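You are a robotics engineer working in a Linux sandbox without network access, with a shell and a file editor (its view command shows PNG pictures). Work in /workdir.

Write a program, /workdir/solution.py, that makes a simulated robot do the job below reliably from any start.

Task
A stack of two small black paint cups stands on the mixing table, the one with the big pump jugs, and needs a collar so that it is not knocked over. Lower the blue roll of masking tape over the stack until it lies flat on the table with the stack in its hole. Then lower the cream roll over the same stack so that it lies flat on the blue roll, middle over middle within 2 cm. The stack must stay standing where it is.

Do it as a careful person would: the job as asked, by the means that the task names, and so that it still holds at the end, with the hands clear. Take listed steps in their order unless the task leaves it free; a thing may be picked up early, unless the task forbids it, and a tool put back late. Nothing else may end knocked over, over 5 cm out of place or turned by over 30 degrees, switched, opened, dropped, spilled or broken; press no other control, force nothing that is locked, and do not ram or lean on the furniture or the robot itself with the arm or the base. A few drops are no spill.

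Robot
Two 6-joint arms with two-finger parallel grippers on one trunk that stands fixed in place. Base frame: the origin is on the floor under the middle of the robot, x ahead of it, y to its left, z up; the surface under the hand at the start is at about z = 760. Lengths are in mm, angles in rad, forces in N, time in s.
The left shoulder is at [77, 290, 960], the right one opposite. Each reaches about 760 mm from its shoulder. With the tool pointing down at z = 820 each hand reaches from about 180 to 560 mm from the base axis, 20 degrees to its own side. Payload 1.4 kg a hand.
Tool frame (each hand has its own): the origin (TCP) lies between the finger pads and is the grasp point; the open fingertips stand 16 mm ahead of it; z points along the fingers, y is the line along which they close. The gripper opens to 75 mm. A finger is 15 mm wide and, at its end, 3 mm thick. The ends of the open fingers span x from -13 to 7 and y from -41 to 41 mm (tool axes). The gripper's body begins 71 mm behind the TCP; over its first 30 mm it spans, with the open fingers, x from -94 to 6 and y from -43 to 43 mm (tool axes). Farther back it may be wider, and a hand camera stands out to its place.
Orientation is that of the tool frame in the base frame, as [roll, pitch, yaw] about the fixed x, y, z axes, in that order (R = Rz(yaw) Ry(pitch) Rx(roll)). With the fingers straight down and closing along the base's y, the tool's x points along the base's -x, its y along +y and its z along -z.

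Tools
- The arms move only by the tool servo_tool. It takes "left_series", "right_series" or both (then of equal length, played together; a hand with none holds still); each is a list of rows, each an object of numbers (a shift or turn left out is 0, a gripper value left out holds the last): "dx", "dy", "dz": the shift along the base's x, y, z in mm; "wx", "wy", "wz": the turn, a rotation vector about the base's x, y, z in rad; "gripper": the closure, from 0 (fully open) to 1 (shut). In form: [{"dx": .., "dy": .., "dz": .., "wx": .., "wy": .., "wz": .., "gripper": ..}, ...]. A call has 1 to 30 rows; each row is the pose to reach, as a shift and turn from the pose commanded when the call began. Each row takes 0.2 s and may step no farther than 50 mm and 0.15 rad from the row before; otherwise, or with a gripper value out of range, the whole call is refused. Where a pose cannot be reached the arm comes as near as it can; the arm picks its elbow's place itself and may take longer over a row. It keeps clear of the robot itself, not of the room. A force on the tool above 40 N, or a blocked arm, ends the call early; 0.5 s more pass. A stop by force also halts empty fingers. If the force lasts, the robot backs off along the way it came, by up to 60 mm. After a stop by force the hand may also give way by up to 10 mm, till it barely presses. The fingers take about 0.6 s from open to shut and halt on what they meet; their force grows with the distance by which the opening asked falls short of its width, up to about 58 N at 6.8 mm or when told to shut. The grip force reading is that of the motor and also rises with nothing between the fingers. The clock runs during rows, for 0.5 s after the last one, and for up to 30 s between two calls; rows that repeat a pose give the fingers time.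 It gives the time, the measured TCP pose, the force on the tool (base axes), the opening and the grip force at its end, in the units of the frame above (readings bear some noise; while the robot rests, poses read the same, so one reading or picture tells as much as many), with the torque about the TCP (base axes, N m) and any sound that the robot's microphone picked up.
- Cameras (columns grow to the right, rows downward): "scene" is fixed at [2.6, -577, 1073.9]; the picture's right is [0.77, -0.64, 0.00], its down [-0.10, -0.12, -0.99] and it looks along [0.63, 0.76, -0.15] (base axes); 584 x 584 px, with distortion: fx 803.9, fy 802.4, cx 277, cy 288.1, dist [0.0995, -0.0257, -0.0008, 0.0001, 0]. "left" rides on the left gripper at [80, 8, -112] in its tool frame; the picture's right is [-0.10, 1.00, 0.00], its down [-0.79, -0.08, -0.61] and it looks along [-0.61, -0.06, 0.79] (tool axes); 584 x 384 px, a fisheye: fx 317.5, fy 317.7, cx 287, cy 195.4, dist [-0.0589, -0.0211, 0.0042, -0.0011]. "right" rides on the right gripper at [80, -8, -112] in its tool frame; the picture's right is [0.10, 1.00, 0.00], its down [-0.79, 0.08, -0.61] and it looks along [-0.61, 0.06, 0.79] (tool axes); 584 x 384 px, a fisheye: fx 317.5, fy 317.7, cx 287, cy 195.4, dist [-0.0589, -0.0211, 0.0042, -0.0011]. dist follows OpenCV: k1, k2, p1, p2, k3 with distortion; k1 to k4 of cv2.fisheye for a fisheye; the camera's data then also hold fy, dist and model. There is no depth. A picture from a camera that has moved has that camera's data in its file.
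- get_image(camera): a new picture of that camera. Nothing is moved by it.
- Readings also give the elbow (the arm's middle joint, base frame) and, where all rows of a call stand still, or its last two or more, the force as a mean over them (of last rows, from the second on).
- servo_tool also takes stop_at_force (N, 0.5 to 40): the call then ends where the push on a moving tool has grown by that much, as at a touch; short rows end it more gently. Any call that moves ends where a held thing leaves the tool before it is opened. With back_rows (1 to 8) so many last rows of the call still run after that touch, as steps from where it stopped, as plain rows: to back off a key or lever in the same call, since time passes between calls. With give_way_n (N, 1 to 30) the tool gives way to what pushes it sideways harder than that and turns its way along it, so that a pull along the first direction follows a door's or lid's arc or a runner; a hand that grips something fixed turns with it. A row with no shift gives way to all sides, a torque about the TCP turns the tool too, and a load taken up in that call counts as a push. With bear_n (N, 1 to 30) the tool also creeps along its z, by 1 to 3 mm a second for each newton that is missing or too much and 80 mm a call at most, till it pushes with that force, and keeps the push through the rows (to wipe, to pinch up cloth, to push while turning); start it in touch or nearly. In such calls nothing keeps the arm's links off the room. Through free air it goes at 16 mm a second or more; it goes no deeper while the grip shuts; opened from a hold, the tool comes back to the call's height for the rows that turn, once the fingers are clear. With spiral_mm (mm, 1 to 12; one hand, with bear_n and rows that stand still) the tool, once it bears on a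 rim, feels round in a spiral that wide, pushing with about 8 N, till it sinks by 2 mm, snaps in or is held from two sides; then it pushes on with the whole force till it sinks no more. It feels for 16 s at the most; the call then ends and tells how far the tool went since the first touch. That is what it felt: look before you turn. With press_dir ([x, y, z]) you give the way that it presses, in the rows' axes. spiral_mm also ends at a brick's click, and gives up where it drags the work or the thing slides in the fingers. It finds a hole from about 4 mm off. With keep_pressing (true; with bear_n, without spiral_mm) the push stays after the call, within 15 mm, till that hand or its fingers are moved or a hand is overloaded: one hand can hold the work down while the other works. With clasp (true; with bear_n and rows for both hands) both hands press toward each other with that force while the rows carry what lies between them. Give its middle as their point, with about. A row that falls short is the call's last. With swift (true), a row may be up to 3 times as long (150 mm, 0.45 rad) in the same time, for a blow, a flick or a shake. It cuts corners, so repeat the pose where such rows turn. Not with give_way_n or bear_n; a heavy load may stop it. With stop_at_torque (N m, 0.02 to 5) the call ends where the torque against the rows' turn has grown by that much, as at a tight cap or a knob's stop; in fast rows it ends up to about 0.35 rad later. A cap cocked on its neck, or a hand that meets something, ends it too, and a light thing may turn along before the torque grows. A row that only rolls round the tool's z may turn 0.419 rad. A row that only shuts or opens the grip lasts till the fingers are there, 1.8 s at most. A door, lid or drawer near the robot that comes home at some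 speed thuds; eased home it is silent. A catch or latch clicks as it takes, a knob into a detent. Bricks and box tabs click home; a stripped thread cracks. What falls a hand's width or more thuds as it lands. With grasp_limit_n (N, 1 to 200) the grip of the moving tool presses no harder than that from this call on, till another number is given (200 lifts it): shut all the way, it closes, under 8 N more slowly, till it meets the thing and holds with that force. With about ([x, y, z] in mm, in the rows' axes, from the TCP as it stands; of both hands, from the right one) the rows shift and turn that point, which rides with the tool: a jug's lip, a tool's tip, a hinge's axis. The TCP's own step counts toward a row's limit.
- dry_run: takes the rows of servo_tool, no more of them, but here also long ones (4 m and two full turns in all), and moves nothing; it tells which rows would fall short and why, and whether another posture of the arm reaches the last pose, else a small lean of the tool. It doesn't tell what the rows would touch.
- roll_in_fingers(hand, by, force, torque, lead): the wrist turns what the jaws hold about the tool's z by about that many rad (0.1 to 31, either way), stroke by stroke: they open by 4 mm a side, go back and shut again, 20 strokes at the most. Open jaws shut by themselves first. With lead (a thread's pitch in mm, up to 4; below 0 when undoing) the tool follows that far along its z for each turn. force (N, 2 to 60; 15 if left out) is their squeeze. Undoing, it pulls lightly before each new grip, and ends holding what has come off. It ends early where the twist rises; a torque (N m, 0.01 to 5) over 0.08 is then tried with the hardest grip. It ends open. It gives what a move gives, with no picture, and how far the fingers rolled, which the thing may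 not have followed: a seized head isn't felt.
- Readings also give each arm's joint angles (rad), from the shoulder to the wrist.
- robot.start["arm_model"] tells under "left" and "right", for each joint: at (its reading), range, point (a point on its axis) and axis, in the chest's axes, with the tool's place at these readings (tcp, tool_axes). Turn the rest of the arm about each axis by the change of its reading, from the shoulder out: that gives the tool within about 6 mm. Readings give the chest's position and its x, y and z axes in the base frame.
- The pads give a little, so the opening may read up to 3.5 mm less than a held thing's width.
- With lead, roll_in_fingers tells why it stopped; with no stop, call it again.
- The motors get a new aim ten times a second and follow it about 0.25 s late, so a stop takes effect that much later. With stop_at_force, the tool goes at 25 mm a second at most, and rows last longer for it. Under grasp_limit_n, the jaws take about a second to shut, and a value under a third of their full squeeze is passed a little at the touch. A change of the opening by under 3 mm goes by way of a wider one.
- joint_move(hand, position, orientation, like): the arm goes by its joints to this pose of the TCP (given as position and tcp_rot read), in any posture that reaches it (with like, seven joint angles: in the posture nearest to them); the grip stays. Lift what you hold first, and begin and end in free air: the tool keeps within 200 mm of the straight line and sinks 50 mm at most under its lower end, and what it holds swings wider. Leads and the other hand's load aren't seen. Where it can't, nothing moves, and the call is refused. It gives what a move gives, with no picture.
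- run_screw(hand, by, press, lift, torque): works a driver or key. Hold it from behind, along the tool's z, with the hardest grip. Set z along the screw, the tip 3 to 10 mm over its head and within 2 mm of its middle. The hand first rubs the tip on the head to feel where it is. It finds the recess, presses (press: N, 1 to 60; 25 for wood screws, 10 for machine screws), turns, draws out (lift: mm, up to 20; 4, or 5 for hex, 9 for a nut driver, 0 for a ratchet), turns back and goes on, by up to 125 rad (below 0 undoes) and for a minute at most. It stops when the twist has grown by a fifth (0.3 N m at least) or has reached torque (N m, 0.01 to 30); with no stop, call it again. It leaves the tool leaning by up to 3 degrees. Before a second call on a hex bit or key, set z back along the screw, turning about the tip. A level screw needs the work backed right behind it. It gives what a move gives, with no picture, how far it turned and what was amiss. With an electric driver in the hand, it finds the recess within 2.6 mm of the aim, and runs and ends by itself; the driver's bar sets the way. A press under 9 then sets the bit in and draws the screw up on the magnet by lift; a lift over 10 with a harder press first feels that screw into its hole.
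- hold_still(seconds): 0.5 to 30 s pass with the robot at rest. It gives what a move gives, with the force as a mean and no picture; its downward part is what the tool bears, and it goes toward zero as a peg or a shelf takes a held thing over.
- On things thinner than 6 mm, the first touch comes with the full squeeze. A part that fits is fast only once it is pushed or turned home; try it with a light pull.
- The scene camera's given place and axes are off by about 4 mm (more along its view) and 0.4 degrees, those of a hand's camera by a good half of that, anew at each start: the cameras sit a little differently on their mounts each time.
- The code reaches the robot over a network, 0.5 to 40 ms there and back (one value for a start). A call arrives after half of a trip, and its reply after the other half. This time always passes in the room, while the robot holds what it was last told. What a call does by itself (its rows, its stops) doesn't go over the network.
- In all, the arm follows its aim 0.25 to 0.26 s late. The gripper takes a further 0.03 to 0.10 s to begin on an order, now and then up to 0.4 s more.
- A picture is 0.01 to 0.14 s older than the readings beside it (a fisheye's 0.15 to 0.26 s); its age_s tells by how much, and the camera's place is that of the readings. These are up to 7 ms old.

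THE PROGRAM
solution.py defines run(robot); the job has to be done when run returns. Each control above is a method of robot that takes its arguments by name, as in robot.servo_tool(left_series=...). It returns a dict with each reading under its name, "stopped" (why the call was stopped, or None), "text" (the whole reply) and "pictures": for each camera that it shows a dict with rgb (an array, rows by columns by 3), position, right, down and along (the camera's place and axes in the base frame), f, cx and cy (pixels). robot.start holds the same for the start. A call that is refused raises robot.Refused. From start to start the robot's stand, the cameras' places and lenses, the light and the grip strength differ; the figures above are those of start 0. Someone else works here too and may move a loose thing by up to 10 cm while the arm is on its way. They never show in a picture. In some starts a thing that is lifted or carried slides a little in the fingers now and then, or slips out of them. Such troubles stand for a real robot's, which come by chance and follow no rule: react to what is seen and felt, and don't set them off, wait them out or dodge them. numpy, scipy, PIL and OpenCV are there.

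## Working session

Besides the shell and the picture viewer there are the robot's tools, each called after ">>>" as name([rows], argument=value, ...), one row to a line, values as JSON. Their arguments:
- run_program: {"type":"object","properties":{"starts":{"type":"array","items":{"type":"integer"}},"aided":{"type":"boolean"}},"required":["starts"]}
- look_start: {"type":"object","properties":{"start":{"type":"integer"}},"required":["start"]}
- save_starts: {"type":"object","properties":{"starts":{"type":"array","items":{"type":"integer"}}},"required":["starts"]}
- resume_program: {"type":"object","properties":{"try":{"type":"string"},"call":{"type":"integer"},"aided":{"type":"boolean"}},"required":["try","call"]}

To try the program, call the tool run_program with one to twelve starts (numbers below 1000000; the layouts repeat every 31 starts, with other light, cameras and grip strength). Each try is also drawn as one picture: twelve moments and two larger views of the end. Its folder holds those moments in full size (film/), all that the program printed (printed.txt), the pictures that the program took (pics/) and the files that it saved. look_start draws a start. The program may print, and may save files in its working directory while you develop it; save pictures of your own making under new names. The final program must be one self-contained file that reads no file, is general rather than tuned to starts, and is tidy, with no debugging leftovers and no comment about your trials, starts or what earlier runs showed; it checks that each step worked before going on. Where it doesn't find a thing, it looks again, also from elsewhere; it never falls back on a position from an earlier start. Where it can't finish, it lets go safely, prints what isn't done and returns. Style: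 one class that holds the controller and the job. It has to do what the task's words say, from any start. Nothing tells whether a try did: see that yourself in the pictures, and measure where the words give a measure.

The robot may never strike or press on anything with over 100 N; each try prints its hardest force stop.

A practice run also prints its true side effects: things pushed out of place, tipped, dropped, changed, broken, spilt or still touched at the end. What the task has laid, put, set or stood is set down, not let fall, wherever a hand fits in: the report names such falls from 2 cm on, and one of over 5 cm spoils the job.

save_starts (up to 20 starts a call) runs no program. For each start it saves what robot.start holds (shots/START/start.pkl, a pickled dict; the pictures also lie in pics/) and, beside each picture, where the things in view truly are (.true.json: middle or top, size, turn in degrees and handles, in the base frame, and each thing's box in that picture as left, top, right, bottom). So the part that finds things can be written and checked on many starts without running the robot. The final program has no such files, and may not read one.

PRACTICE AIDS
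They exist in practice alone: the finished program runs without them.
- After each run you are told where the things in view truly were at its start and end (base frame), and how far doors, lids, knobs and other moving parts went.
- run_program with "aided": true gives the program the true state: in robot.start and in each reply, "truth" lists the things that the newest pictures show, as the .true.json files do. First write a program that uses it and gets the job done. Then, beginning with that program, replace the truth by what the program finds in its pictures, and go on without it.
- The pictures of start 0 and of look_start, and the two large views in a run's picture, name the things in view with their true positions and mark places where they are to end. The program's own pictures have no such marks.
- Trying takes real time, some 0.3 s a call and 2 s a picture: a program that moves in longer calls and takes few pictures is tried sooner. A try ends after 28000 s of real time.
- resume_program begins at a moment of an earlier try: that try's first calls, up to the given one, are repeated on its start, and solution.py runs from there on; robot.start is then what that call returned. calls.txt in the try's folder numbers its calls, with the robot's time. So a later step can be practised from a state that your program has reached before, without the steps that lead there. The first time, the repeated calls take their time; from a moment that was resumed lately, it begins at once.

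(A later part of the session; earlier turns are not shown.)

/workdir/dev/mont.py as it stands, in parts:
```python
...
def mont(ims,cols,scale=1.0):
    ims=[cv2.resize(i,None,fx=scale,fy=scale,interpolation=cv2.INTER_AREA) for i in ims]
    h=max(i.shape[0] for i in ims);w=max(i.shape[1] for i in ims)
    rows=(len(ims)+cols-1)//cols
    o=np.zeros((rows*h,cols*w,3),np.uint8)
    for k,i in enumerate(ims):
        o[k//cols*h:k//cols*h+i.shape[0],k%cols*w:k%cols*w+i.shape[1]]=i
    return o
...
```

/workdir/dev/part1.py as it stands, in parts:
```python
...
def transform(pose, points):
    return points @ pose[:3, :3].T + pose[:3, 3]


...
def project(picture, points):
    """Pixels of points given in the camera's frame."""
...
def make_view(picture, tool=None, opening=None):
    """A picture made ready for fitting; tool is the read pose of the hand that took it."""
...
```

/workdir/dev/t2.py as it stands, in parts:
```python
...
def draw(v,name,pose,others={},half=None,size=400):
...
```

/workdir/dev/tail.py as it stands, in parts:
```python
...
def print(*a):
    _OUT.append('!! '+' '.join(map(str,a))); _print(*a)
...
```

```bash
cd /workdir; cat > dev/truthlog.py <<'E'
import pickle,sys,numpy as np
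np.set_printoptions(precision=1,suppress=True,linewidth=200)
L=pickle.load(open(sys.argv[1]+'/log.pkl','rb'))
lo,hi=(int(sys.argv[2]),int(sys.argv[3])) if len(sys.argv)>2 else (0,9999)
prev=None
for e in L[1:]:
    if e['kind']!='get_image' or not lo<=e['n']<=hi: continue
    t=e['reply'].get('truth') or []
    rolls=[(x['centre'],x['tilt']) for x in t if x['name']=='masking tape']
    cups=[(x['centre'],x['tilt']) for x in t if 'olive' in x['name']]
    f=lambda l:' '.join(f"({c[0]:.0f},{c[1]:.0f},{c[2]:.0f}{'' if not k else ' t'+str(k)})" for c,k in l)
    est=' '.join(f"{n[0].upper() if n in e['seen'] else n[0]}({p[0,3]:.1f},{p[1,3]:.1f},{p[2,3]+(12.4 if n in('blue','cream') else 0):.1f})" for n,p in e.get('places',{}).items() if n!='pot')
    print(e['n'],e['camera'][0],'T rolls',f(rolls),'cups',f(cups),'| E',est)
E
python3 dev/truthlog.py runs/007_start0; python3 dev/truthlog.py runs/007_start2
```

```text
2 s T rolls (590,-10,788) (620,110,788) cups (440,-100,796) (440,-100,771) | E B(595.1,-13.8,790.1) S(447.3,-100.6,760.0)
3 l T rolls (590,-10,788) (620,110,788) cups (440,-100,796) (440,-100,771) | E B(600.7,-16.0,785.8) C(603.6,125.2,798.9) S(446.0,-108.9,759.9)
4 r T rolls (590,-10,788) (620,110,788) cups (440,-100,796) (440,-100,771) | E B(602.4,-11.2,786.0) c(604.1,130.1,799.3) S(447.5,-104.3,759.7)
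6 r T rolls (590,-10,788) (620,110,788) cups (440,-100,796) (440,-100,771) | E B(599.0,-11.5,786.9) c(603.2,128.4,799.6) s(445.2,-104.7,759.8)
8 r T rolls (590,-10,788) (620,110,788) cups (440,-100,796) (440,-100,771) | E B(598.8,-11.3,787.1) c(603.3,128.4,799.8) s(445.2,-104.5,759.8)
10 r T rolls (590,-10,788) (620,110,788) cups (440,-100,796) (440,-100,771) | E B(598.8,-11.3,787.1) c(603.4,128.4,799.8) s(445.1,-104.4,759.8)
12 r T rolls (590,-10,788) (620,110,788) cups (440,-100,796) (440,-100,771) | E B(598.8,-11.2,787.1) c(603.4,128.4,799.8) s(445.1,-104.4,759.8)
14 r T rolls (590,-10,788) (620,110,788) cups (440,-100,796) (440,-100,771) | E B(598.7,-11.3,787.1) c(603.3,128.3,799.7) s(445.1,-104.4,759.8)
18 r T rolls (591,-10,860 t1) (620,110,788) cups (440,-100,796) (440,-100,771) | E B(599.6,-11.8,859.3) c(603.3,128.3,799.7) s(445.1,-104.4,759.8)
20 r T rolls (401,-22,839 t3) (620,110,788) cups (440,-100,796) (440,-100,771) | E B(404.5,-28.6,839.9) c(603.8,129.1,799.9) S(445.6,-103.5,759.8)
22 r T rolls (414,-53,840 t2) (620,110,788) cups (440,-100,796) (440,-100,771) | E B(415.5,-59.8,841.9) C(614.5,119.9,794.5) S(444.8,-102.9,759.9)
24 r T rolls (435,-92,838 t2) (620,110,788) cups (440,-100,796) (440,-100,771) | E B(436.6,-97.2,840.1) C(619.0,115.6,792.3) s(444.0,-101.5,759.8)
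26 r T rolls (441,-92,836 t1) (620,110,788) cups (440,-100,796) (440,-100,771) | E B(441.1,-93.9,836.8) C(619.1,115.0,791.2) S(443.9,-101.2,759.9)
28 r T rolls (442,-94,829 t1) (620,110,788) cups (440,-100,796) (440,-100,771) | E B(442.6,-95.6,830.8) C(619.1,114.8,790.7) S(443.8,-100.8,759.8)
30 r T rolls (442,-95,820) (620,110,788) cups (440,-100,796) (440,-100,771) | E B(442.3,-95.7,821.8) C(619.1,114.8,790.5) S(443.8,-100.6,759.8)
32 r T rolls (442,-96,811 t1) (620,110,788) cups (440,-100,796) (440,-100,771) | E B(442.3,-96.9,813.2) C(619.4,114.3,790.1) S(443.5,-100.8,759.7)
34 r T rolls (441,-96,803) (620,110,788) cups (440,-100,796) (440,-100,771) | E B(441.8,-96.8,804.8) C(619.4,114.3,789.9) S(443.6,-100.7,759.8)
36 r T rolls (441,-96,794 t1) (620,110,788) cups (440,-100,796) (440,-100,771) | E B(441.0,-96.8,795.1) C(619.2,114.6,790.5) S(444.0,-100.4,759.8)
38 r T rolls (442,-96,784 t1) (620,110,788) cups (440,-100,796) (440,-100,771) | E B(440.7,-96.6,785.8) c(619.2,114.6,790.4) S(443.9,-100.3,759.8)
40 r T rolls (442,-95,775 t1) (620,110,788) cups (440,-100,796) (440,-100,771) | E B(442.0,-96.6,776.6) c(619.4,114.5,790.0) S(443.9,-100.4,759.8)
42 r T rolls (445,-94,773 t1) (620,110,788) cups (440,-100,796) (440,-100,771) | E B(444.5,-94.5,774.4) c(619.5,114.4,789.8) S(443.8,-100.4,759.8)
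49 r T rolls (445,-94,772) (620,110,788) cups (444,-106,796) (440,-101,771) | E B(444.8,-93.9,774.3) C(618.9,113.9,789.9) s(443.6,-100.6,759.8)
52 s T rolls (445,-94,772) (620,110,788) cups (444,-106,796) (440,-101,771) | E B(445.8,-94.3,773.1) c(618.6,114.2,789.6) s(443.1,-100.3,759.7)
53 l T rolls (445,-94,772) (620,110,788) cups (444,-106,796) (440,-101,771) | E B(446.1,-94.1,772.1) C(619.3,113.8,790.0) S(442.4,-101.0,760.3)
54 r T rolls (445,-94,772) (620,110,788) cups (444,-106,796) (440,-101,771) | E B(446.1,-94.1,772.0) c(619.4,113.7,790.3) s(442.4,-101.0,760.3)
56 l T rolls (445,-94,772) (620,110,788) cups (444,-106,796) (440,-101,771) | E B(446.1,-94.2,771.9) C(620.2,113.1,790.2) s(442.4,-101.1,760.2)
58 l T rolls (445,-94,772) (620,110,788) cups (444,-106,796) (440,-101,771) | E B(445.8,-94.0,771.7) C(621.0,112.7,790.0) S(443.1,-101.5,760.3)
60 l T rolls (445,-94,772) (620,110,788) cups (444,-106,796) (440,-101,771) | E B(445.7,-94.0,771.5) C(621.1,112.8,790.1) S(443.3,-101.7,760.4)
62 l T rolls (445,-94,772) (620,110,788) cups (444,-106,796) (440,-101,771) | E B(445.6,-94.0,771.4) C(621.2,112.8,790.1) S(443.4,-101.7,760.4)
64 l T rolls (445,-94,772) (620,110,788) cups (444,-106,796) (440,-101,771) | E B(445.5,-94.1,771.4) C(621.3,112.8,790.2) S(443.6,-101.8,760.3)
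68 l T rolls (445,-94,772) (621,109,850 t2) cups (444,-106,796) (440,-101,771) | E B(445.4,-93.9,771.4) C(621.4,113.0,853.1) S(443.7,-101.9,760.4)
70 l T rolls (445,-94,772) (379,-162,838 t1) cups (444,-106,796) (440,-101,771) | E B(445.5,-93.2,771.9) C(378.8,-160.2,839.9) S(443.4,-103.9,759.9)
72 l T rolls (445,-94,772) (402,-136,833 t2) cups (444,-106,796) (440,-101,771) | E B(445.7,-93.5,772.2) C(403.0,-135.2,834.0) S(443.1,-103.4,759.6)
74 l T rolls (445,-94,772) (433,-102,834 t2) cups (444,-106,796) (440,-101,771) | E B(445.7,-93.5,772.3) C(434.2,-101.6,834.0) s(443.1,-103.4,759.6)
76 l T rolls (445,-94,772) (436,-106,835 t1) cups (444,-106,796) (440,-101,771) | E B(445.8,-93.7,772.3) C(437.6,-105.2,834.7) S(443.1,-103.3,759.6)
78 l T rolls (445,-94,772) (439,-106,829 t1) cups (444,-106,796) (440,-101,771) | E B(445.7,-93.8,772.3) C(440.5,-106.5,829.5) S(443.2,-103.2,759.6)
80 l T rolls (445,-94,772) (441,-106,826 t1) cups (444,-106,796) (440,-101,771) | E B(445.8,-94.0,772.5) C(442.3,-106.8,825.9) S(443.1,-103.2,759.5)
82 l T rolls (445,-94,772) (441,-106,821 t1) cups (444,-106,796) (440,-101,771) | E B(445.7,-94.0,772.3) C(441.9,-106.7,821.0) S(443.2,-103.1,759.7)
84 l T rolls (445,-94,772) (440,-105,813 t1) cups (444,-106,796) (440,-101,771) | E B(445.7,-94.0,772.2) C(441.3,-105.7,812.4) S(443.2,-103.1,759.8)
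86 l T rolls (445,-94,772) (440,-105,806 t1) cups (444,-106,796) (440,-101,771) | E B(445.7,-93.9,772.2) C(441.3,-105.2,805.5) S(443.2,-103.2,759.8)
88 l T rolls (445,-94,772) (441,-106,799 t1) cups (444,-106,796) (440,-101,771) | E B(445.8,-93.9,772.3) C(442.0,-106.0,798.2) S(443.1,-103.2,759.8)
95 l T rolls (445,-94,772) (442,-107,797) cups (446,-103,796) (440,-101,771) | E b(445.9,-94.4,772.4) C(442.4,-105.8,798.3) s(443.2,-103.7,759.8)
98 s T rolls (445,-94,772) (442,-107,797) cups (446,-103,796) (440,-101,771) | E B(445.3,-94.2,772.1) C(443.0,-107.2,796.9) S(441.8,-103.0,759.6)
99 l T rolls (445,-94,772) (442,-107,797) cups (446,-103,796) (440,-101,771) | E b(445.3,-94.2,772.1) c(443.0,-107.2,796.9) s(441.8,-103.0,759.6)
100 r T rolls (445,-94,772) (442,-107,797) cups (446,-103,796) | E B(445.3,-94.0,772.3) C(442.6,-107.4,797.0) s(442.0,-102.9,759.6)
2 s T rolls (540,-10,788) (570,110,788) cups (390,-100,796) (390,-100,771) | E B(532.3,-3.2,787.7) C(567.3,114.1,790.7)
3 l T rolls (540,-10,788) (570,110,788) cups (390,-100,796) (390,-100,771) | E B(539.8,-9.6,790.9) C(570.4,110.1,791.4) S(393.8,-113.6,759.9)
4 r T rolls (540,-10,788) (570,110,788) cups (390,-100,796) (390,-100,771) | E B(544.4,-8.4,787.3) C(574.1,112.0,788.2) s(395.7,-107.3,759.8)
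6 r T rolls (540,-10,788) (570,110,788) cups (390,-100,796) (390,-100,771) | E B(541.9,-7.3,788.0) C(570.6,113.3,789.1) s(394.0,-107.7,759.8)
8 r T rolls (540,-10,788) (570,110,788) cups (390,-100,796) (390,-100,771) | E B(542.1,-7.1,788.0) C(570.7,113.2,789.0) s(394.4,-107.9,759.8)
10 r T rolls (540,-10,788) (570,110,788) cups (390,-100,796) (390,-100,771) | E B(542.1,-7.0,787.9) C(570.7,113.2,788.8) s(394.5,-107.8,759.8)
12 r T rolls (540,-10,788) (570,110,788) cups (390,-100,796) (390,-100,771) | E B(541.9,-6.7,788.0) C(570.6,113.3,789.0) s(394.5,-107.7,759.8)
14 r T rolls (540,-10,788) (570,110,788) cups (390,-100,796) (390,-100,771) | E B(541.6,-6.9,788.0) C(570.3,113.1,788.9) s(394.2,-107.9,759.8)
18 r T rolls (536,-12,850 t2) (570,110,788) cups (390,-100,796) (390,-100,771) | E B(538.1,-9.9,850.2) C(570.4,113.2,788.7) s(394.1,-107.7,759.8)
20 r T rolls (349,-38,841 t2) (570,110,788) cups (390,-100,796) (390,-100,771) | E B(347.8,-38.6,841.6) c(570.5,111.6,787.4) S(388.6,-98.7,760.0)
22 r T rolls (361,-54,841 t1) (570,110,788) cups (390,-100,796) (390,-100,771) | E B(361.5,-55.5,839.8) C(570.6,110.8,786.6) S(386.9,-97.2,760.2)
24 r T rolls (382,-90,846 t1) (570,110,788) cups (390,-100,796) (390,-100,771) | E B(383.0,-92.3,844.0) C(570.4,110.6,786.6) s(386.4,-97.3,760.2)
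26 r T rolls (382,-91,841 t1) (570,110,788) cups (390,-100,796) (390,-100,771) | E B(383.0,-93.4,838.3) C(570.4,110.5,786.7) s(386.4,-97.5,760.1)
28 r T rolls (383,-91,833 t1) (570,110,788) cups (390,-100,796) (390,-100,771) | E B(383.1,-92.1,831.4) C(570.4,109.9,787.1) S(385.3,-98.4,759.9)
30 r T rolls (383,-92,825 t1) (570,110,788) cups (390,-100,796) (390,-100,771) | E B(381.7,-91.7,823.1) C(569.5,109.2,787.0) S(383.4,-99.1,759.8)
32 r T rolls (386,-96,818) (570,110,788) cups (390,-102,803 t21) (387,-98,771) | E B(384.2,-95.3,815.0) C(569.5,109.2,786.9) s(383.4,-99.2,759.8)
34 r T rolls (383,-98,808 t1) (570,110,788) cups (388,-105,807 t47) (386,-97,771) | E B(380.9,-96.7,805.3) C(569.6,109.4,787.0) s(383.5,-99.0,759.9)
36 r T rolls (381,-96,797 t1) (570,110,788) cups (381,-94,796) (386,-97,771) | E B(380.1,-92.5,794.8) c(569.4,109.0,786.0) S(382.7,-100.0,759.9)
38 r T rolls (381,-98,795 t1) (570,110,788) cups (381,-95,796) (386,-97,771) | E B(379.9,-93.9,793.7) c(569.0,108.5,785.5) S(381.4,-100.6,759.9)
40 r T rolls (380,-99,789 t1) (570,110,788) cups (382,-96,796) (386,-97,771) | E B(379.5,-95.1,787.8) c(569.0,108.4,785.4) s(381.3,-100.7,759.9)
42 r T rolls (380,-99,780 t1) (570,110,788) cups (384,-98,796) (386,-97,771) | E B(378.9,-95.4,778.9) c(568.9,108.4,785.4) s(381.3,-100.7,759.9)
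44 r T rolls (380,-100,773) (570,110,788) cups (386,-97,771) (386,-100,796) | E B(378.6,-95.8,771.5) c(568.9,108.4,785.4) s(381.2,-100.8,759.9)
51 r T rolls (381,-100,772) (570,110,788) cups (393,-107,796) (390,-101,771) | E B(379.8,-96.5,770.3) C(569.2,109.2,785.7) s(381.4,-99.9,759.9)
54 s T rolls (381,-100,772) (570,110,788) cups (393,-107,796) (390,-101,771) | E b(382.0,-97.7,770.8) C(567.4,113.6,786.8) S(385.4,-101.8,759.0)
55 l T rolls (381,-100,772) (570,110,788) cups (393,-107,796) (390,-101,771) | E B(380.1,-98.2,772.1) C(569.9,114.7,786.7) S(389.2,-101.2,759.5)
56 r T rolls (381,-100,772) (570,110,788) cups (393,-107,796) (390,-101,771) | E b(380.2,-98.2,772.2) c(569.9,114.9,787.0) s(389.4,-101.3,759.5)
58 l T rolls (381,-100,772) (570,110,788) cups (393,-107,796) (390,-101,771) | E b(380.0,-98.7,772.1) C(568.9,114.3,787.1) s(389.0,-101.9,759.5)
60 l T rolls (381,-100,772) (570,110,788) cups  | E b(380.0,-98.7,772.1) C(569.0,114.2,787.1) s(389.0,-101.9,759.5)
62 l T rolls (381,-100,772) (570,110,788) cups  | E b(380.0,-98.7,772.1) C(569.0,114.2,787.2) s(389.0,-101.9,759.5)
64 l T rolls (381,-100,772) (570,110,788) cups  | E b(380.0,-98.7,772.1) C(569.0,114.2,787.3) s(389.0,-101.9,759.5)
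66 l T rolls (381,-100,772) (570,110,788) cups  | E b(380.0,-98.7,772.1) C(569.1,114.3,787.3) s(389.0,-101.9,759.5)
70 l T rolls (381,-100,772) (567,111,848 t2) cups  | E b(380.0,-98.7,772.1) C(565.6,114.3,847.6) s(389.0,-101.9,759.5)
72 l T rolls (381,-100,772) (457,-45,846 t1) cups (393,-107,796) (390,-101,771) | E B(379.2,-98.3,772.2) C(454.2,-41.6,845.2) S(390.7,-103.6,759.8)
74 l T rolls (381,-100,772) (428,-71,833 t2) cups (393,-107,796) (390,-101,771) | E B(379.2,-98.2,772.3) C(425.0,-66.3,833.6) s(390.7,-103.6,759.8)
76 l T rolls (381,-100,772) (394,-101,834 t2) cups (393,-107,796) (390,-101,771) | E B(379.2,-98.0,772.3) C(391.9,-97.5,835.0) s(390.7,-103.6,759.8)
78 l T rolls (381,-100,772) (394,-104,829) cups (393,-107,796) (390,-101,771) | E B(379.4,-98.0,772.2) C(392.1,-100.8,829.6) S(390.4,-103.6,759.9)
80 l T rolls (381,-100,772) (394,-104,825) cups (393,-107,796) (390,-101,771) | E B(379.6,-98.1,772.1) C(393.1,-101.9,824.8) S(390.2,-103.3,759.9)
82 l T rolls (381,-100,772) (396,-106,822 t1) cups (393,-107,796) (390,-101,771) | E B(379.9,-98.2,772.0) C(395.4,-104.0,821.9) S(390.1,-103.2,759.9)
84 l T rolls (381,-100,772) (394,-105,815 t1) cups (393,-107,796) (390,-101,771) | E B(379.9,-98.3,772.1) C(393.1,-102.9,814.5) S(390.1,-102.9,759.9)
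86 l T rolls (381,-100,772) (393,-104,805 t1) cups (393,-107,796) (390,-101,771) | E B(380.0,-98.2,772.1) C(392.1,-101.5,805.2) s(390.1,-102.8,759.9)
88 l T rolls (381,-100,772) (392,-103,798) cups (393,-107,796) (390,-101,771) | E B(380.0,-98.2,772.1) C(391.1,-100.6,797.5) s(390.1,-102.9,759.9)
95 l T rolls (381,-100,772) (392,-103,797) cups (393,-107,796) (390,-101,771) | E b(380.4,-98.8,772.3) C(390.0,-99.2,798.1) S(390.8,-104.0,759.8)
98 s T rolls (381,-100,772) (392,-103,797) cups (393,-107,796) (390,-101,771) | E b(380.3,-99.0,772.2) C(390.2,-99.5,797.3) S(390.7,-104.3,759.7)
99 l T rolls (381,-100,772) (392,-103,797) cups (393,-107,796) (390,-101,771) | E B(380.5,-98.7,771.9) C(390.8,-99.3,796.7) S(390.3,-104.3,760.2)
100 r T rolls (381,-100,772) (392,-103,797) cups (393,-107,796) | E B(380.4,-98.1,772.1) C(391.1,-100.1,796.0) s(390.3,-104.2,760.1)
```

View /workdir/runs/007_start0/film.png

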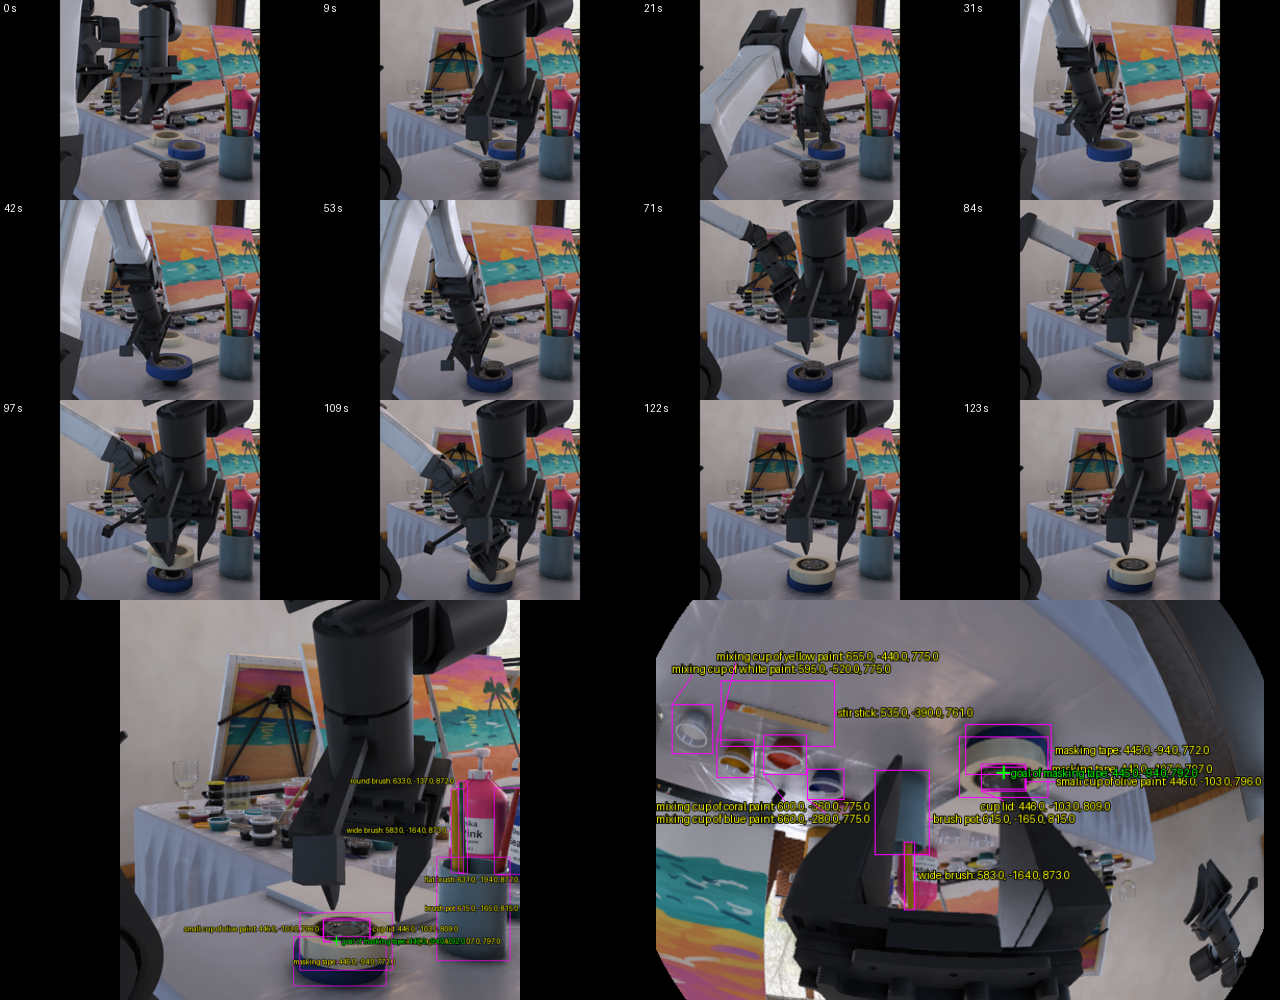

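```bash
cd /workdir; cat dev/t2.py; cat dev/mont.py; cat runs/007_start2/trace.txt | sed -n 18,50p | cut -c1-200
```

```text
import part1
from part1 import *
import pickle,json,collections
from vis0 import truth
from mont import mont
def rd_pose(d,c): return pose_of(d[c+'_position'],Rotation.from_euler('xyz',d[c+'_tcp_rot']).as_matrix())
def draw(v,name,pose,others={},half=None,size=400):
    c=project(v.picture,transform(pose,np.array([0,0,20.]))); half=half or int((50 if name=='stack' else 75)*v.picture['f']/norm(pose[:3,3]))
    k=size/(2*half); M=np.array([[k,0,size/2-k*c[0]],[0,k,size/2-k*c[1]]])
    im=cv2.warpAffine((255*(v.picture['rgb'][...,::-1]/255.)**.7).astype(np.uint8),M,(size,size),flags=cv2.INTER_CUBIC)
    for e in visible_edges(v,name,pose,others)[0]:
        px=project(v.picture,transform(pose,e[0])); t,n,w=match_edge(v,pose,e,2.)
        ok=(w>.25)&(norm(t-px,axis=1)<max(.9,.7*v.picture['f']/norm(pose[:3,3])))
        for u,o in zip(px,ok): cv2.circle(im,tuple(np.round(M@np.r_[u,1]).astype(int)),2,(0,255,0) if o else (0,0,255),-1)
    return im[::-1,::-1].copy() if v.opening is not None else im
if __name__=='__main__':
    L=pickle.load(open('runs/004_start2/log.pkl','rb')); B={k:c for k,c,n in truth(L[0][1]['truth'])}
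    E={k:x for c,k,q,t,R,x,sd in pickle.load(open('dev/err.pkl','rb'))}; ims=[]
    for k,(tag,r) in enumerate(L):
        if 't' in r: rd=r
        if k in (2,6,8,20,22,30,44,46):
            c,p=list(r['pictures'].items())[0]; v=make_view(p,rd_pose(rd,c),rd[c+'_grip_width']); C=v.anchor@v.mount
            fs=[fit_thing(v,'stack',inv(C)@pose_of(q),{},np.array([10,10,8,3*DEG,3*DEG])) for q in likely_places(v,C,'stack',((300,480),(-190,-10)),(745,760,775),4)]
            fs=[f for f in fs if f]
            if not fs: print(k,'none'); continue
            f=max(fs,key=lambda f:f.support); print(k,round(f.support,2),round(f.share,2),np.round((C@f.pose)[:3,3]-B['stack'],1),np.sqrt(np.diag(f.covariance)).round(2))
            ims.append(draw(v,'stack',f.pose))
    cv2.imwrite('dev/show.png',mont(ims,4,1))
import pickle,numpy as np,cv2,sys
def mont(ims,cols,scale=1.0):
    ims=[cv2.resize(i,None,fx=scale,fy=scale,interpolation=cv2.INTER_AREA) for i in ims]
    h=max(i.shape[0] for i in ims);w=max(i.shape[1] for i in ims)
    rows=(len(ims)+cols-1)//cols
    o=np.zeros((rows*h,cols*w,3),np.uint8)
    for k,i in enumerate(ims):
        o[k//cols*h:k//cols*h+i.shape[0],k%cols*w:k%cols*w+i.shape[1]]=i
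    return o
if __name__=='__main__':
    for cam,sc in(('scene',0.55),('right',0.66)):
        ims=[]
        for s in range(20):
            d=pickle.load(open(f'shots/{s}/start.pkl','rb'))
            im=d['pictures'][cam]['rgb'][:,:,::-1].copy()
            cv2.putText(im,str(s),(10,40),0,1.2,(0,255,0),2)
            ims.append(im)
        cv2.imwrite(f'dev/m_{cam}.png',mont(ims,5 if cam=='scene' else 4,sc))
 16 t27.6 r d[0.0 0.0 54.4] -> [502.1, 31.2, 837.7] w18.4 F[-0 -0 -4] 
 17 t28.9 r d[4.6 3.8 23.6] -> [507.7, 36.2, 869.0] w18.4 F[-3 -3 -2] 
 18 LOOK right B*[538.1 -9.9 837.8]1.9d(0.73/0.84) C[570.4 113.2 776.3]0.2d(0.76/0.53) s[394.1 -107.7 759.8] P(0.83/0.27)
 19 t32.7 r d[-191.8 -23.7 -12.6] -> [317.6, 13.1, 859.1] w18.4 F[4 3 -0] 
 20 LOOK right B*[347.8 -38.6 829.2]1.9d(0.72/0.84) c[570.5 111.6 775.0]0.2d(0.52/0.43) S[388.6 -98.7 760.0](0.84/0.52) P(0.62/0.89)
 21 t35.4 r d[14.3 -20.6 -0.7] -> [331.7, -5.5, 859.5] w18.4 F[1 3 -1] 
 22 LOOK right B*[361.5 -55.5 827.4]1.2d(0.69/0.83) C[570.6 110.8 774.2]0.1d(0.71/0.30) S[386.9 -97.2 760.2](0.82/0.49) P(0.51/1.00)
 23 t37.1 r d[21.7 -38.6 1.9] -> [354.5, -42.3, 864.1] w18.4 F[2 3 -2] 
 24 LOOK right B*[383.0 -92.3 831.6]0.7d(0.67/0.84) C[570.4 110.6 774.2]0.1d(0.81/0.28) s[386.4 -97.3 760.2](0.42/0.41) P(0.50/0.86)
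 25 t38.9 r d[0.7 -1.0 -9.0] -> [354.1, -43.9, 858.6] w18.4 F[0 2 0] 
 26 LOOK right B*[383.0 -93.4 825.9]0.0d(0.67/0.84) C[570.4 110.5 774.3]0.1d(0.80/0.26) s[386.4 -97.5 760.1](0.33/0.42) P(0.54/0.76)
 27 t40.7 r d[0.9 -0.1 -9.0] -> [354.9, -44.1, 851.2] w18.4 F[-0 1 1] 
 28 LOOK right B*[383.1 -92.1 819.0]0.5d(0.70/0.84) C[570.4 109.9 774.7]0.2d(0.82/0.27) S[385.3 -98.4 759.9](0.64/0.42) P(0.55/0.70)
 29 t42.5 r d[0.0 -1.6 -9.0] -> [354.7, -45.4, 843.0] w18.4 F[0 1 1] 
 30 LOOK right B*[381.7 -91.7 810.7]0.5d(0.77/0.84) C[569.5 109.2 774.6]0.2d(0.74/0.28) S[383.4 -99.1 759.8](0.76/0.42) P(0.62/0.67)
 31 t44.3 r d[-0.6 -2.6 -9.0] -> [357.1, -48.3, 834.5] w18.4 F[-1 -1 2] 
 32 LOOK right B*[384.2 -95.3 802.6]0.5d(0.66/0.84) C[569.5 109.2 774.5]0.2d(0.84/0.30) s[383.4 -99.2 759.8](0.53/0.38) P(0.73/0.63)
 33 t46.0 r d[-2.3 -0.2 -9.0] -> [353.8, -49.1, 824.5] w18.4 F[0 -0 1] 
 34 LOOK right B*[380.9 -96.7 792.9]0.4d(0.71/0.75) C[569.6 109.4 774.6]0.2d(0.95/0.24) s[383.5 -99.0 759.9](0.40/0.30) P(0.75/0.61)
 35 t47.8 r d[-0.2 0.8 -9.0] -> [352.2, -48.3, 814.7] w18.4 F[-0 -0 1] 
 36 LOOK right B*[380.1 -92.5 782.4]0.4d(0.74/0.75) c[569.4 109.0 773.6]0.3d S[382.7 -100.0 759.9](0.64/0.50) P(0.79/0.63)
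 37 t49.3 r d[-0.1 -2.6 0.0] -> [351.5, -50.8, 813.1] w18.4 F[-1 -0 1] 
 38 LOOK right B*[379.9 -93.9 781.3]0.6d(0.74/0.75) c[569.0 108.5 773.1]0.4d S[381.4 -100.6 759.9](0.60/0.49) P(0.79/0.63)
 39 t51.0 r d[-0.8 -2.1 -9.0] -> [350.9, -52.2, 806.7] w18.4 F[-0 0 2] 
 40 LOOK right B*[379.5 -95.1 775.4]0.3d(0.68/0.67) c[569.0 108.4 773.0]0.4d s[381.3 -100.7 759.9](0.42/0.45) P(0.73/0.67)
 41 t52.7 r d[-0.4 -1.2 -9.0] -> [350.5, -52.4, 797.8] w18.4 F[1 -1 1] 
 42 LOOK right B*[378.9 -95.4 766.5]0.3d(0.83/0.57) c[568.9 108.4 773.0]0.4d s[381.3 -100.7 759.9](0.30/0.51) P(0.71/0.72)
 43 t54.4 r d[-0.1 -1.1 -8.7] -> [350.0, -52.7, 790.4] w18.4 F[0 1 1] 
 44 LOOK right B*[378.6 -95.8 759.1]0.2d(0.83/0.60) c[568.9 108.4 773.0]0.4d s[381.2 -100.8 759.9](0.32/0.52) P(0.76/0.71)
 45 t55.9 r d[0.0 -0.0 -3.0] -> [351.4, -52.9, 789.8] w18.4 F[-1 1 3] 
 46 t57.0 r d[0.0 0.0 3.7] -> [351.3, -52.7, 790.1] w18.4 F[-1 1 0] 
 47 t58.3 r d[0.0 0.0 0.0] -> [351.5, -52.5, 790.0] w23.5 F[1 1 1] 
 48 t59.6 r d[0.0 0.0 25.0] -> [349.1, -57.3, 805.6] w23.5 F[-0 0 -2] 
```

```bash
cd /workdir; cat > dev/t6.py <<'E'
import sys; sys.path.insert(0,'dev')
from t2 import *
def crop(v,pose,half,size=400,gamma=.6):
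    c=project(v.picture,transform(pose,np.array([0,0,25.]))); half=int(half*v.picture['f']/norm(pose[:3,3]+pose[:3,2]*25))
    k=size/(2*half); M=np.array([[k,0,size/2-k*c[0]],[0,k,size/2-k*c[1]]])
    im=cv2.warpAffine((255*(v.picture['rgb'][...,::-1]/255.)**gamma).astype(np.uint8),M,(size,size),flags=cv2.INTER_CUBIC)
    return im[::-1,::-1].copy() if v.opening is not None else im
def view_of(e):
    c=e['camera']; v=make_view(e['reply']['pictures'][c],*(() if c=='scene' else (e['anchor'],e['opening']))); v.name=c; return v
if __name__=='__main__':
    L=pickle.load(open(sys.argv[1]+'/log.pkl','rb')); name=sys.argv[2]; ims=[]
    for n in map(int,sys.argv[3].split(',')):
        e=[e for e in L if e.get('n')==n][0]; v=view_of(e)
        fs=[f for f in e['fits'] if f['name']==name and f['fit']]
        f=max(fs,key=lambda f:f['fit']['support']) if fs else None
        pose=f['fit']['pose'] if f else inv(e['cam'])@e['places'][name]
        ims+=[crop(v,pose,50 if name=='stack' else 80),draw(v,name,pose,f['others'] if f else {})]
        cv2.putText(ims[-1],str(n),(5,25),0,.8,(0,255,255),2)
    cv2.imwrite('dev/show.png',mont(ims,4,1))
E
python3 dev/t6.py runs/007_start2 stack 20,22,24,26,28,30
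```

```text
(no output)
```

View /workdir/dev/show.png

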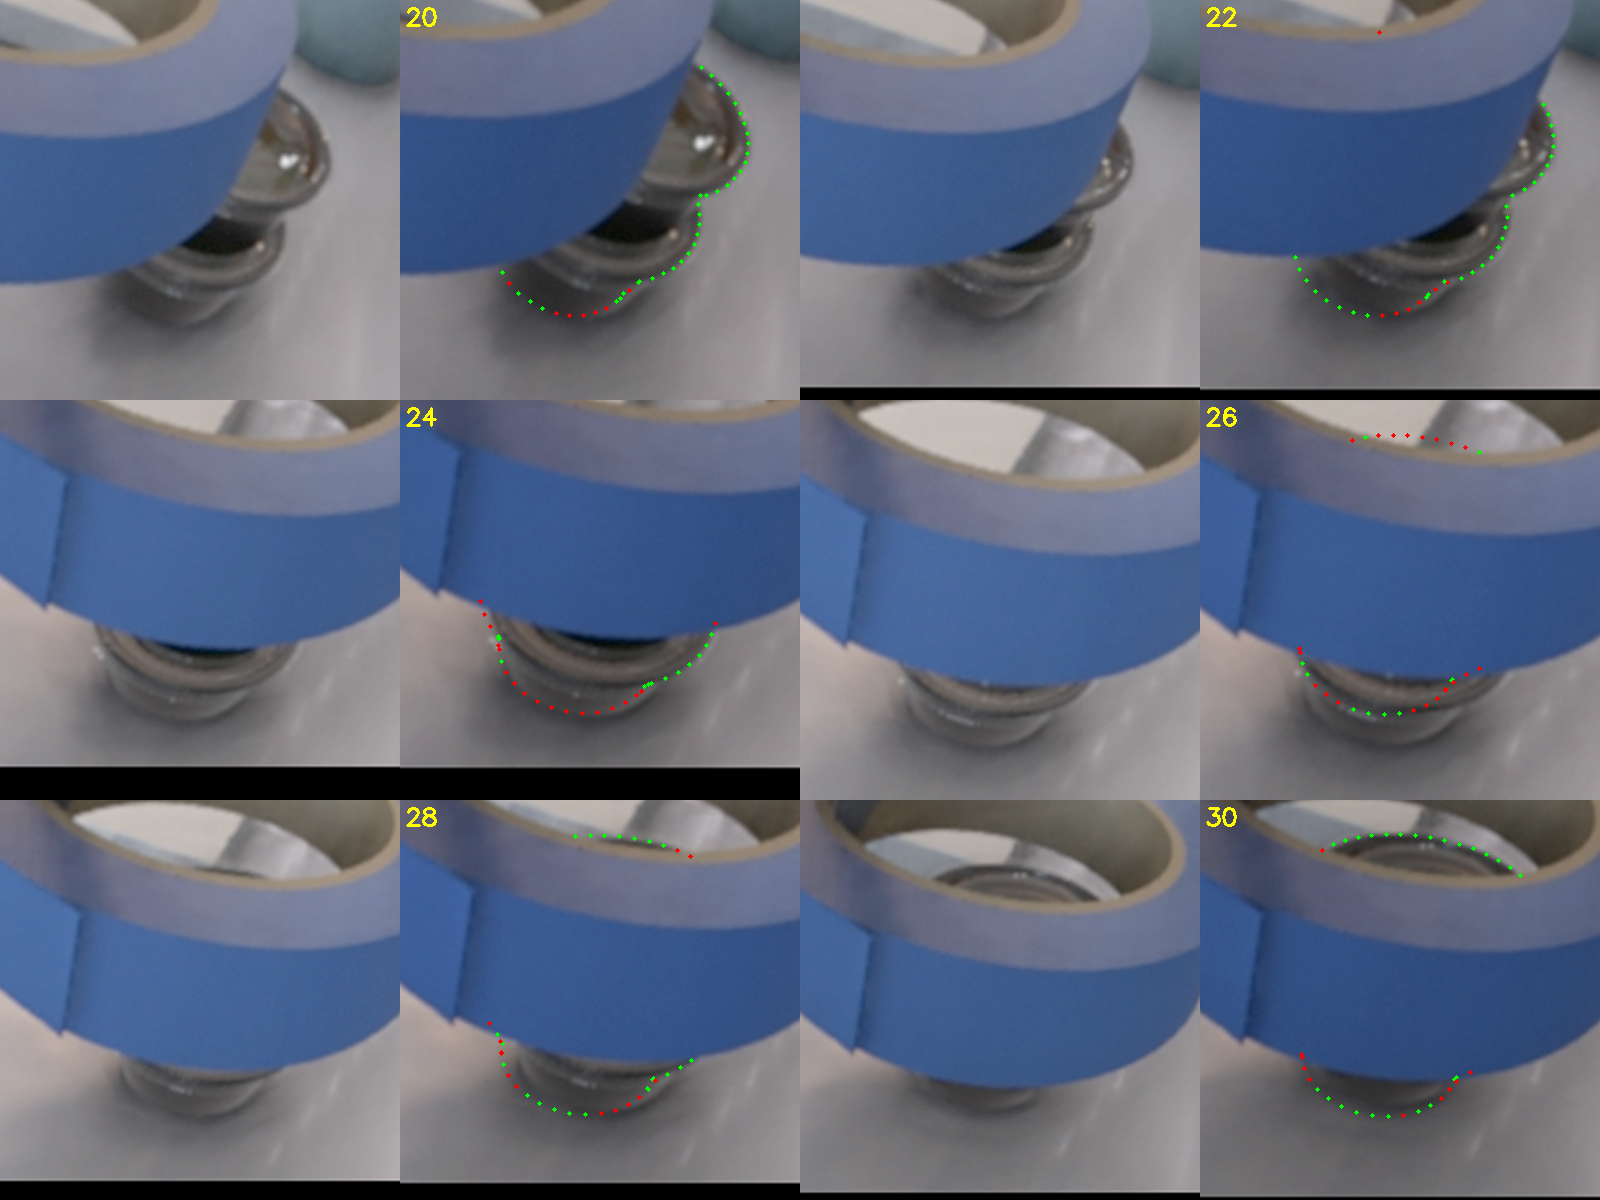

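```bash
cd /workdir; sed -n 40,50p runs/007_start0/calls.txt | cut -c1-150; cat > solution.py <<'E'
def run(robot):
    def tr(tag,r=None):
        t=robot.get_image(camera='right')['truth']
        print(tag, r and (r['right_position'],r['right_grip_width'],r['right_gripper_force']),[(x['centre'],x['tilt']) for x in t if 'olive' in x['name'] or x['name']=='masking tape' and x['centre'][0]<500])
    tr('start',robot.start)
    for w in (17,18.5,20,21.5,23):
        r=robot.servo_tool(right_series=[{'gripper':1-w/75}]*3); tr(f'open {w}',r)
    for k in range(7):
        r=robot.servo_tool(right_series=[{'dz':3},{'dz':6}]); tr('up',r)
E
```

```text
40 47.4 s get_image
41 49.0 s servo_tool
42 49.0 s get_image
43 50.4 s servo_tool
44 51.5 s servo_tool
45 53.1 s servo_tool
46 54.4 s servo_tool
47 55.5 s servo_tool
48 57.4 s servo_tool
49 57.4 s get_image
50 59.2 s servo_tool
```

>>> resume_program(try="007_start0", call=44, aided=true)

```text
start 0: the program ran to its end; ended at 65 s after 25 calls; force stops 0; side effects: none; picture: runs/008_start0/film.png
truly, at the start (base frame, mm): masking tape middle [590.0, -10.0, 788.0], turned -90.0 degrees; mixing table top [665.0, -531.0, 760.0], turned -90.0 degrees; masking tape middle [620.0, 110.0, 788.0], turned -90.0 degrees; cup lid middle [440.0, -100.0, 809.0], turned -90.0 degrees; small cup of olive paint middle [440.0, -100.0, 796.0], turned -90.0 degrees; cup lid middle [440.0, -100.0, 784.0], turned -90.0 degrees; small cup of olive paint middle [440.0, -100.0, 771.0], turned -90.0 degrees; wide brush middle [583.0, -164.0, 873.0], turned -2.0 degrees; round brush middle [633.0, -137.0, 872.0], turned -122.0 degrees; flat brush middle [631.0, -194.0, 872.0], turned 119.0 degrees; brush pot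 middle [615.0, -165.0, 815.0], turned -90.0 degrees; small canvas middle [620.0, 50.0, 768.0], turned 0.0 degrees; stir stick middle [535.0, -390.0, 761.0], turned -88.0 degrees; mixing cup of coral paint middle [600.0, -360.0, 775.0], turned 67.0 degrees; mixing cup of blue paint middle [660.0, -280.0, 775.0], turned -12.0 degrees
truly, at the end (base frame, mm): masking tape middle [445.0, -94.0, 772.0], turned -123.0 degrees; mixing table top [665.0, -531.0, 760.0], turned -90.0 degrees; masking tape middle [620.0, 110.0, 788.0], turned -90.0 degrees; cup lid middle [445.0, -106.0, 809.0], turned -88.0 degrees; cup lid middle [441.0, -101.0, 784.0], turned -90.0 degrees; small cup of olive paint middle [445.0, -106.0, 796.0], turned -88.0 degrees; small cup of olive paint middle [441.0, -101.0, 771.0], turned -90.0 degrees; wide brush middle [583.0, -164.0, 873.0], turned -2.0 degrees; brush pot middle [615.0, -165.0, 815.0], turned -90.0 degrees; round brush middle [633.0, -137.0, 872.0], turned -122.0 degrees; small canvas middle [620.0, 50.0, 768.0], turned 0.0 degrees; flat brush middle [631.0, -194.0, 872.0], turned 119.0 degrees; mixing cup of blue paint middle [660.0, -280.0, 775.0], turned -12.0 degrees; portion cup middle [760.0, -40.0, 775.0], turned 4.0 degrees; cup lid middle [765.0, -130.0, 791.0], turned -167.0 degrees; mixing cup of coral paint middle [600.0, -360.0, 775.0], turned 67.0 degrees
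start ([422.5, -49.6, 789.6], 18.2, 57.8) [([445.0, -94.0, 773.0], 1), ([440.0, -100.0, 796.0], 0), ([440.0, -100.0, 771.0], 0)]
open 17 ([422.6, -49.7, 789.6], 18.7, 14.9) [([445.0, -94.0, 773.0], 1), ([441.0, -101.0, 796.0], 0), ([440.0, -100.0, 771.0], 0)]
open 18.5 ([422.8, -49.9, 789.6], 32.2, 0.0) [([445.0, -93.0, 772.0], 0), ([441.0, -101.0, 771.0], 0), ([445.0, -106.0, 796.0], 0)]
open 20 ([422.5, -49.6, 789.6], 20.3, 0.1) [([445.0, -94.0, 772.0], 0), ([441.0, -101.0, 771.0], 0), ([445.0, -106.0, 796.0], 0)]
open 21.5 ([422.5, -49.8, 789.5], 21.1, 0.0) [([445.0, -94.0, 772.0], 0), ([441.0, -101.0, 771.0], 0), ([445.0, -106.0, 796.0], 0)]
open 23 ([420.8, -51.2, 788.0], 23.2, 0.1) [([445.0, -94.0, 772.0], 0), ([441.0, -101.0, 771.0], 0), ([445.0, -106.0, 796.0], 0)]
up ([418.8, -52.8, 788.0], 23.2, 0.0) [([445.0, -94.0, 772.0], 0), ([441.0, -101.0, 771.0], 0), ([445.0, -106.0, 796.0], 0)]
up ([418.3, -52.8, 793.6], 23.2, 0.1) [([445.0, -94.0, 772.0], 0), ([441.0, -101.0, 771.0], 0), ([445.0, -106.0, 796.0], 0)]
up ([418.8, -52.6, 799.3], 23.2, 0.0) [([445.0, -94.0, 772.0], 0), ([441.0, -101.0, 771.0], 0), ([445.0, -106.0, 796.0], 0)]
up ([417.9, -52.7, 805.2], 23.2, 0.0) [([445.0, -94.0, 772.0], 0), ([445.0, -106.0, 796.0], 0), ([441.0, -101.0, 771.0], 0)]
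up ([418.5, -53.1, 811.4], 23.2, 0.0) [([445.0, -94.0, 772.0], 0), ([445.0, -106.0, 796.0], 0), ([441.0, -101.0, 771.0], 0)]
up ([418.9, -52.8, 817.4], 23.2, 0.0) [([445.0, -94.0, 772.0], 0), ([445.0, -106.0, 796.0], 0), ([441.0, -101.0, 771.0], 0)]
up ([418.7, -52.6, 823.4], 23.2, 0.0) [([445.0, -94.0, 772.0], 0), ([445.0, -106.0, 796.0], 0), ([441.0, -101.0, 771.0], 0)]
```

```bash
cd /workdir; cat > solution.py <<'E'
def run(robot):
    def tr(tag,r=None):
        t=robot.get_image(camera='right')['truth']
        print(tag, r and (r['t'],r['right_position'],r['right_grip_width'],r['right_gripper_force']),[(x['centre'],x['tilt']) for x in t if 'olive' in x['name'] or x['name']=='masking tape' and x['centre'][0]<500])
    tr('start',robot.start)
    r=robot.servo_tool(right_series=[{'gripper':1-23.2/75}]); tr('open',r); print(r['text'][-400:])
    r=robot.hold_still(seconds=1); tr('wait',r)
    for k in range(2):
        r=robot.servo_tool(right_series=[{'dz':5},{'dz':10},{'dz':15}]); tr('up',r)
E
```

```text
(no output)
```

>>> resume_program(try="007_start0", call=44, aided=true)

```text
start 0: the program ran to its end; ended at 56 s after 9 calls; force stops 0; side effects: none; picture: runs/009_start0/film.png
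truly, at the start (base frame, mm): masking tape middle [590.0, -10.0, 788.0], turned -90.0 degrees; mixing table top [665.0, -531.0, 760.0], turned -90.0 degrees; masking tape middle [620.0, 110.0, 788.0], turned -90.0 degrees; cup lid middle [440.0, -100.0, 809.0], turned -90.0 degrees; small cup of olive paint middle [440.0, -100.0, 796.0], turned -90.0 degrees; cup lid middle [440.0, -100.0, 784.0], turned -90.0 degrees; small cup of olive paint middle [440.0, -100.0, 771.0], turned -90.0 degrees; wide brush middle [583.0, -164.0, 873.0], turned -2.0 degrees; round brush middle [633.0, -137.0, 872.0], turned -122.0 degrees; flat brush middle [631.0, -194.0, 872.0], turned 119.0 degrees; brush pot middle [615.0, -165.0, 815.0], turned -90.0 degrees; small canvas middle [620.0, 50.0, 768.0], turned 0.0 degrees; stir stick middle [535.0, -390.0, 761.0], turned -88.0 degrees; mixing cup of coral paint middle [600.0, -360.0, 775.0], turned 67.0 degrees; mixing cup of blue paint middle [660.0, -280.0, 775.0], turned -12.0 degrees
truly, at the end (base frame, mm): masking tape middle [445.0, -94.0, 772.0], turned -122.0 degrees; masking tape middle [620.0, 110.0, 788.0], turned -90.0 degrees; cup lid middle [441.0, -101.0, 784.0], turned -90.0 degrees; cup lid middle [445.0, -106.0, 809.0], turned -88.0 degrees; small cup of olive paint middle [445.0, -106.0, 796.0], turned -88.0 degrees; small cup of olive paint middle [441.0, -101.0, 771.0], turned -90.0 degrees; wide brush middle [583.0, -164.0, 873.0], turned -2.0 degrees; brush pot middle [615.0, -165.0, 815.0], turned -90.0 degrees; small canvas middle [620.0, 50.0, 768.0], turned 0.0 degrees; round brush middle [633.0, -137.0, 872.0], turned -122.0 degrees; flat brush middle [631.0, -194.0, 872.0], turned 119.0 degrees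; mixing cup of blue paint middle [660.0, -280.0, 775.0], turned -12.0 degrees; portion cup middle [760.0, -40.0, 775.0], turned 4.0 degrees; mixing cup of coral paint middle [600.0, -360.0, 775.0], turned 67.0 degrees; cup lid middle [765.0, -130.0, 791.0], turned -167.0 degrees; stir stick middle [535.0, -390.0, 761.0], turned -88.0 degrees
start (51.5, [422.5, -49.6, 789.6], 18.2, 57.8) [([445.0, -94.0, 773.0], 1), ([440.0, -100.0, 796.0], 0), ([440.0, -100.0, 771.0], 0)]
open (52.4, [422.4, -49.5, 789.6], 23.4, 0.0) [([445.0, -94.0, 772.0], 0), ([441.0, -101.0, 771.0], 0), ([445.0, -106.0, 796.0], 0)]
.3, -0.4]
right_mean force: [-0.75, 0.06, -0.1]
right_moment: [-0.01, -0.02, -0.03]
right_grip_width: 23.4
right_gripper_force: 0.0
right_joint angles: [0.637, 0.569, 0.0, 1.957, 0.066, 1.674, 0.073]
right_elbow: [190.5, -204.6, 1182.6]
right joints allow a turn about the tool's z of: [1.92, -2.094]
chest position: [-0.0, -0.1, 959.9]
chest axes: [[1.0, 0.0, 0.0], [0.0, 1.0, 0.0], [0.0, 0.0, 1.0]]
wait (54.0, [422.4, -49.5, 789.6], 23.4, 0.2) [([445.0, -94.0, 772.0], 0), ([441.0, -101.0, 771.0], 0), ([445.0, -106.0, 796.0], 0)]
up (55.1, [418.3, -53.2, 796.3], 23.4, 0.0) [([445.0, -94.0, 772.0], 0), ([441.0, -101.0, 771.0], 0), ([445.0, -106.0, 796.0], 0)]
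up (56.3, [418.4, -52.8, 811.1], 23.4, 0.1) [([445.0, -94.0, 772.0], 0), ([445.0, -106.0, 796.0], 0), ([441.0, -101.0, 771.0], 0)]
```

```bash
cd /workdir; cat > solution.py <<'E'
def run(robot):
    def tr(tag,r=None):
        t=robot.get_image(camera='right')['truth']
        print(tag, r and (r['t'],r['right_position'],r['right_grip_width'],r['right_gripper_force']),[(x['centre'],x['tilt']) for x in t if 'olive' in x['name'] or x['name']=='masking tape' and x['centre'][0]<500])
    tr('start',robot.start)
    r=robot.servo_tool(right_series=[{'gripper':1-w/75,'dz':0.1*k} for k,w in enumerate((13,14.5,16,17,18,19,20,21,22,23))]); tr('open',r)
    r=robot.hold_still(seconds=1); tr('wait',r)
    for k in range(2):
        r=robot.servo_tool(right_series=[{'dz':5},{'dz':10},{'dz':15}]); tr('up',r)
    r=robot.servo_tool(right_series=[{'dz':15},{'dz':30},{'dz':45}]); tr('up',r)
    for w in (24.5,26,28,30,34,30,28,27,26):
        r=robot.servo_tool(right_series=[{'gripper':1-w/75,'dz':0.1}]); print(w,r['t'],r['right_grip_width'])
E
```

```text
(no output)
```

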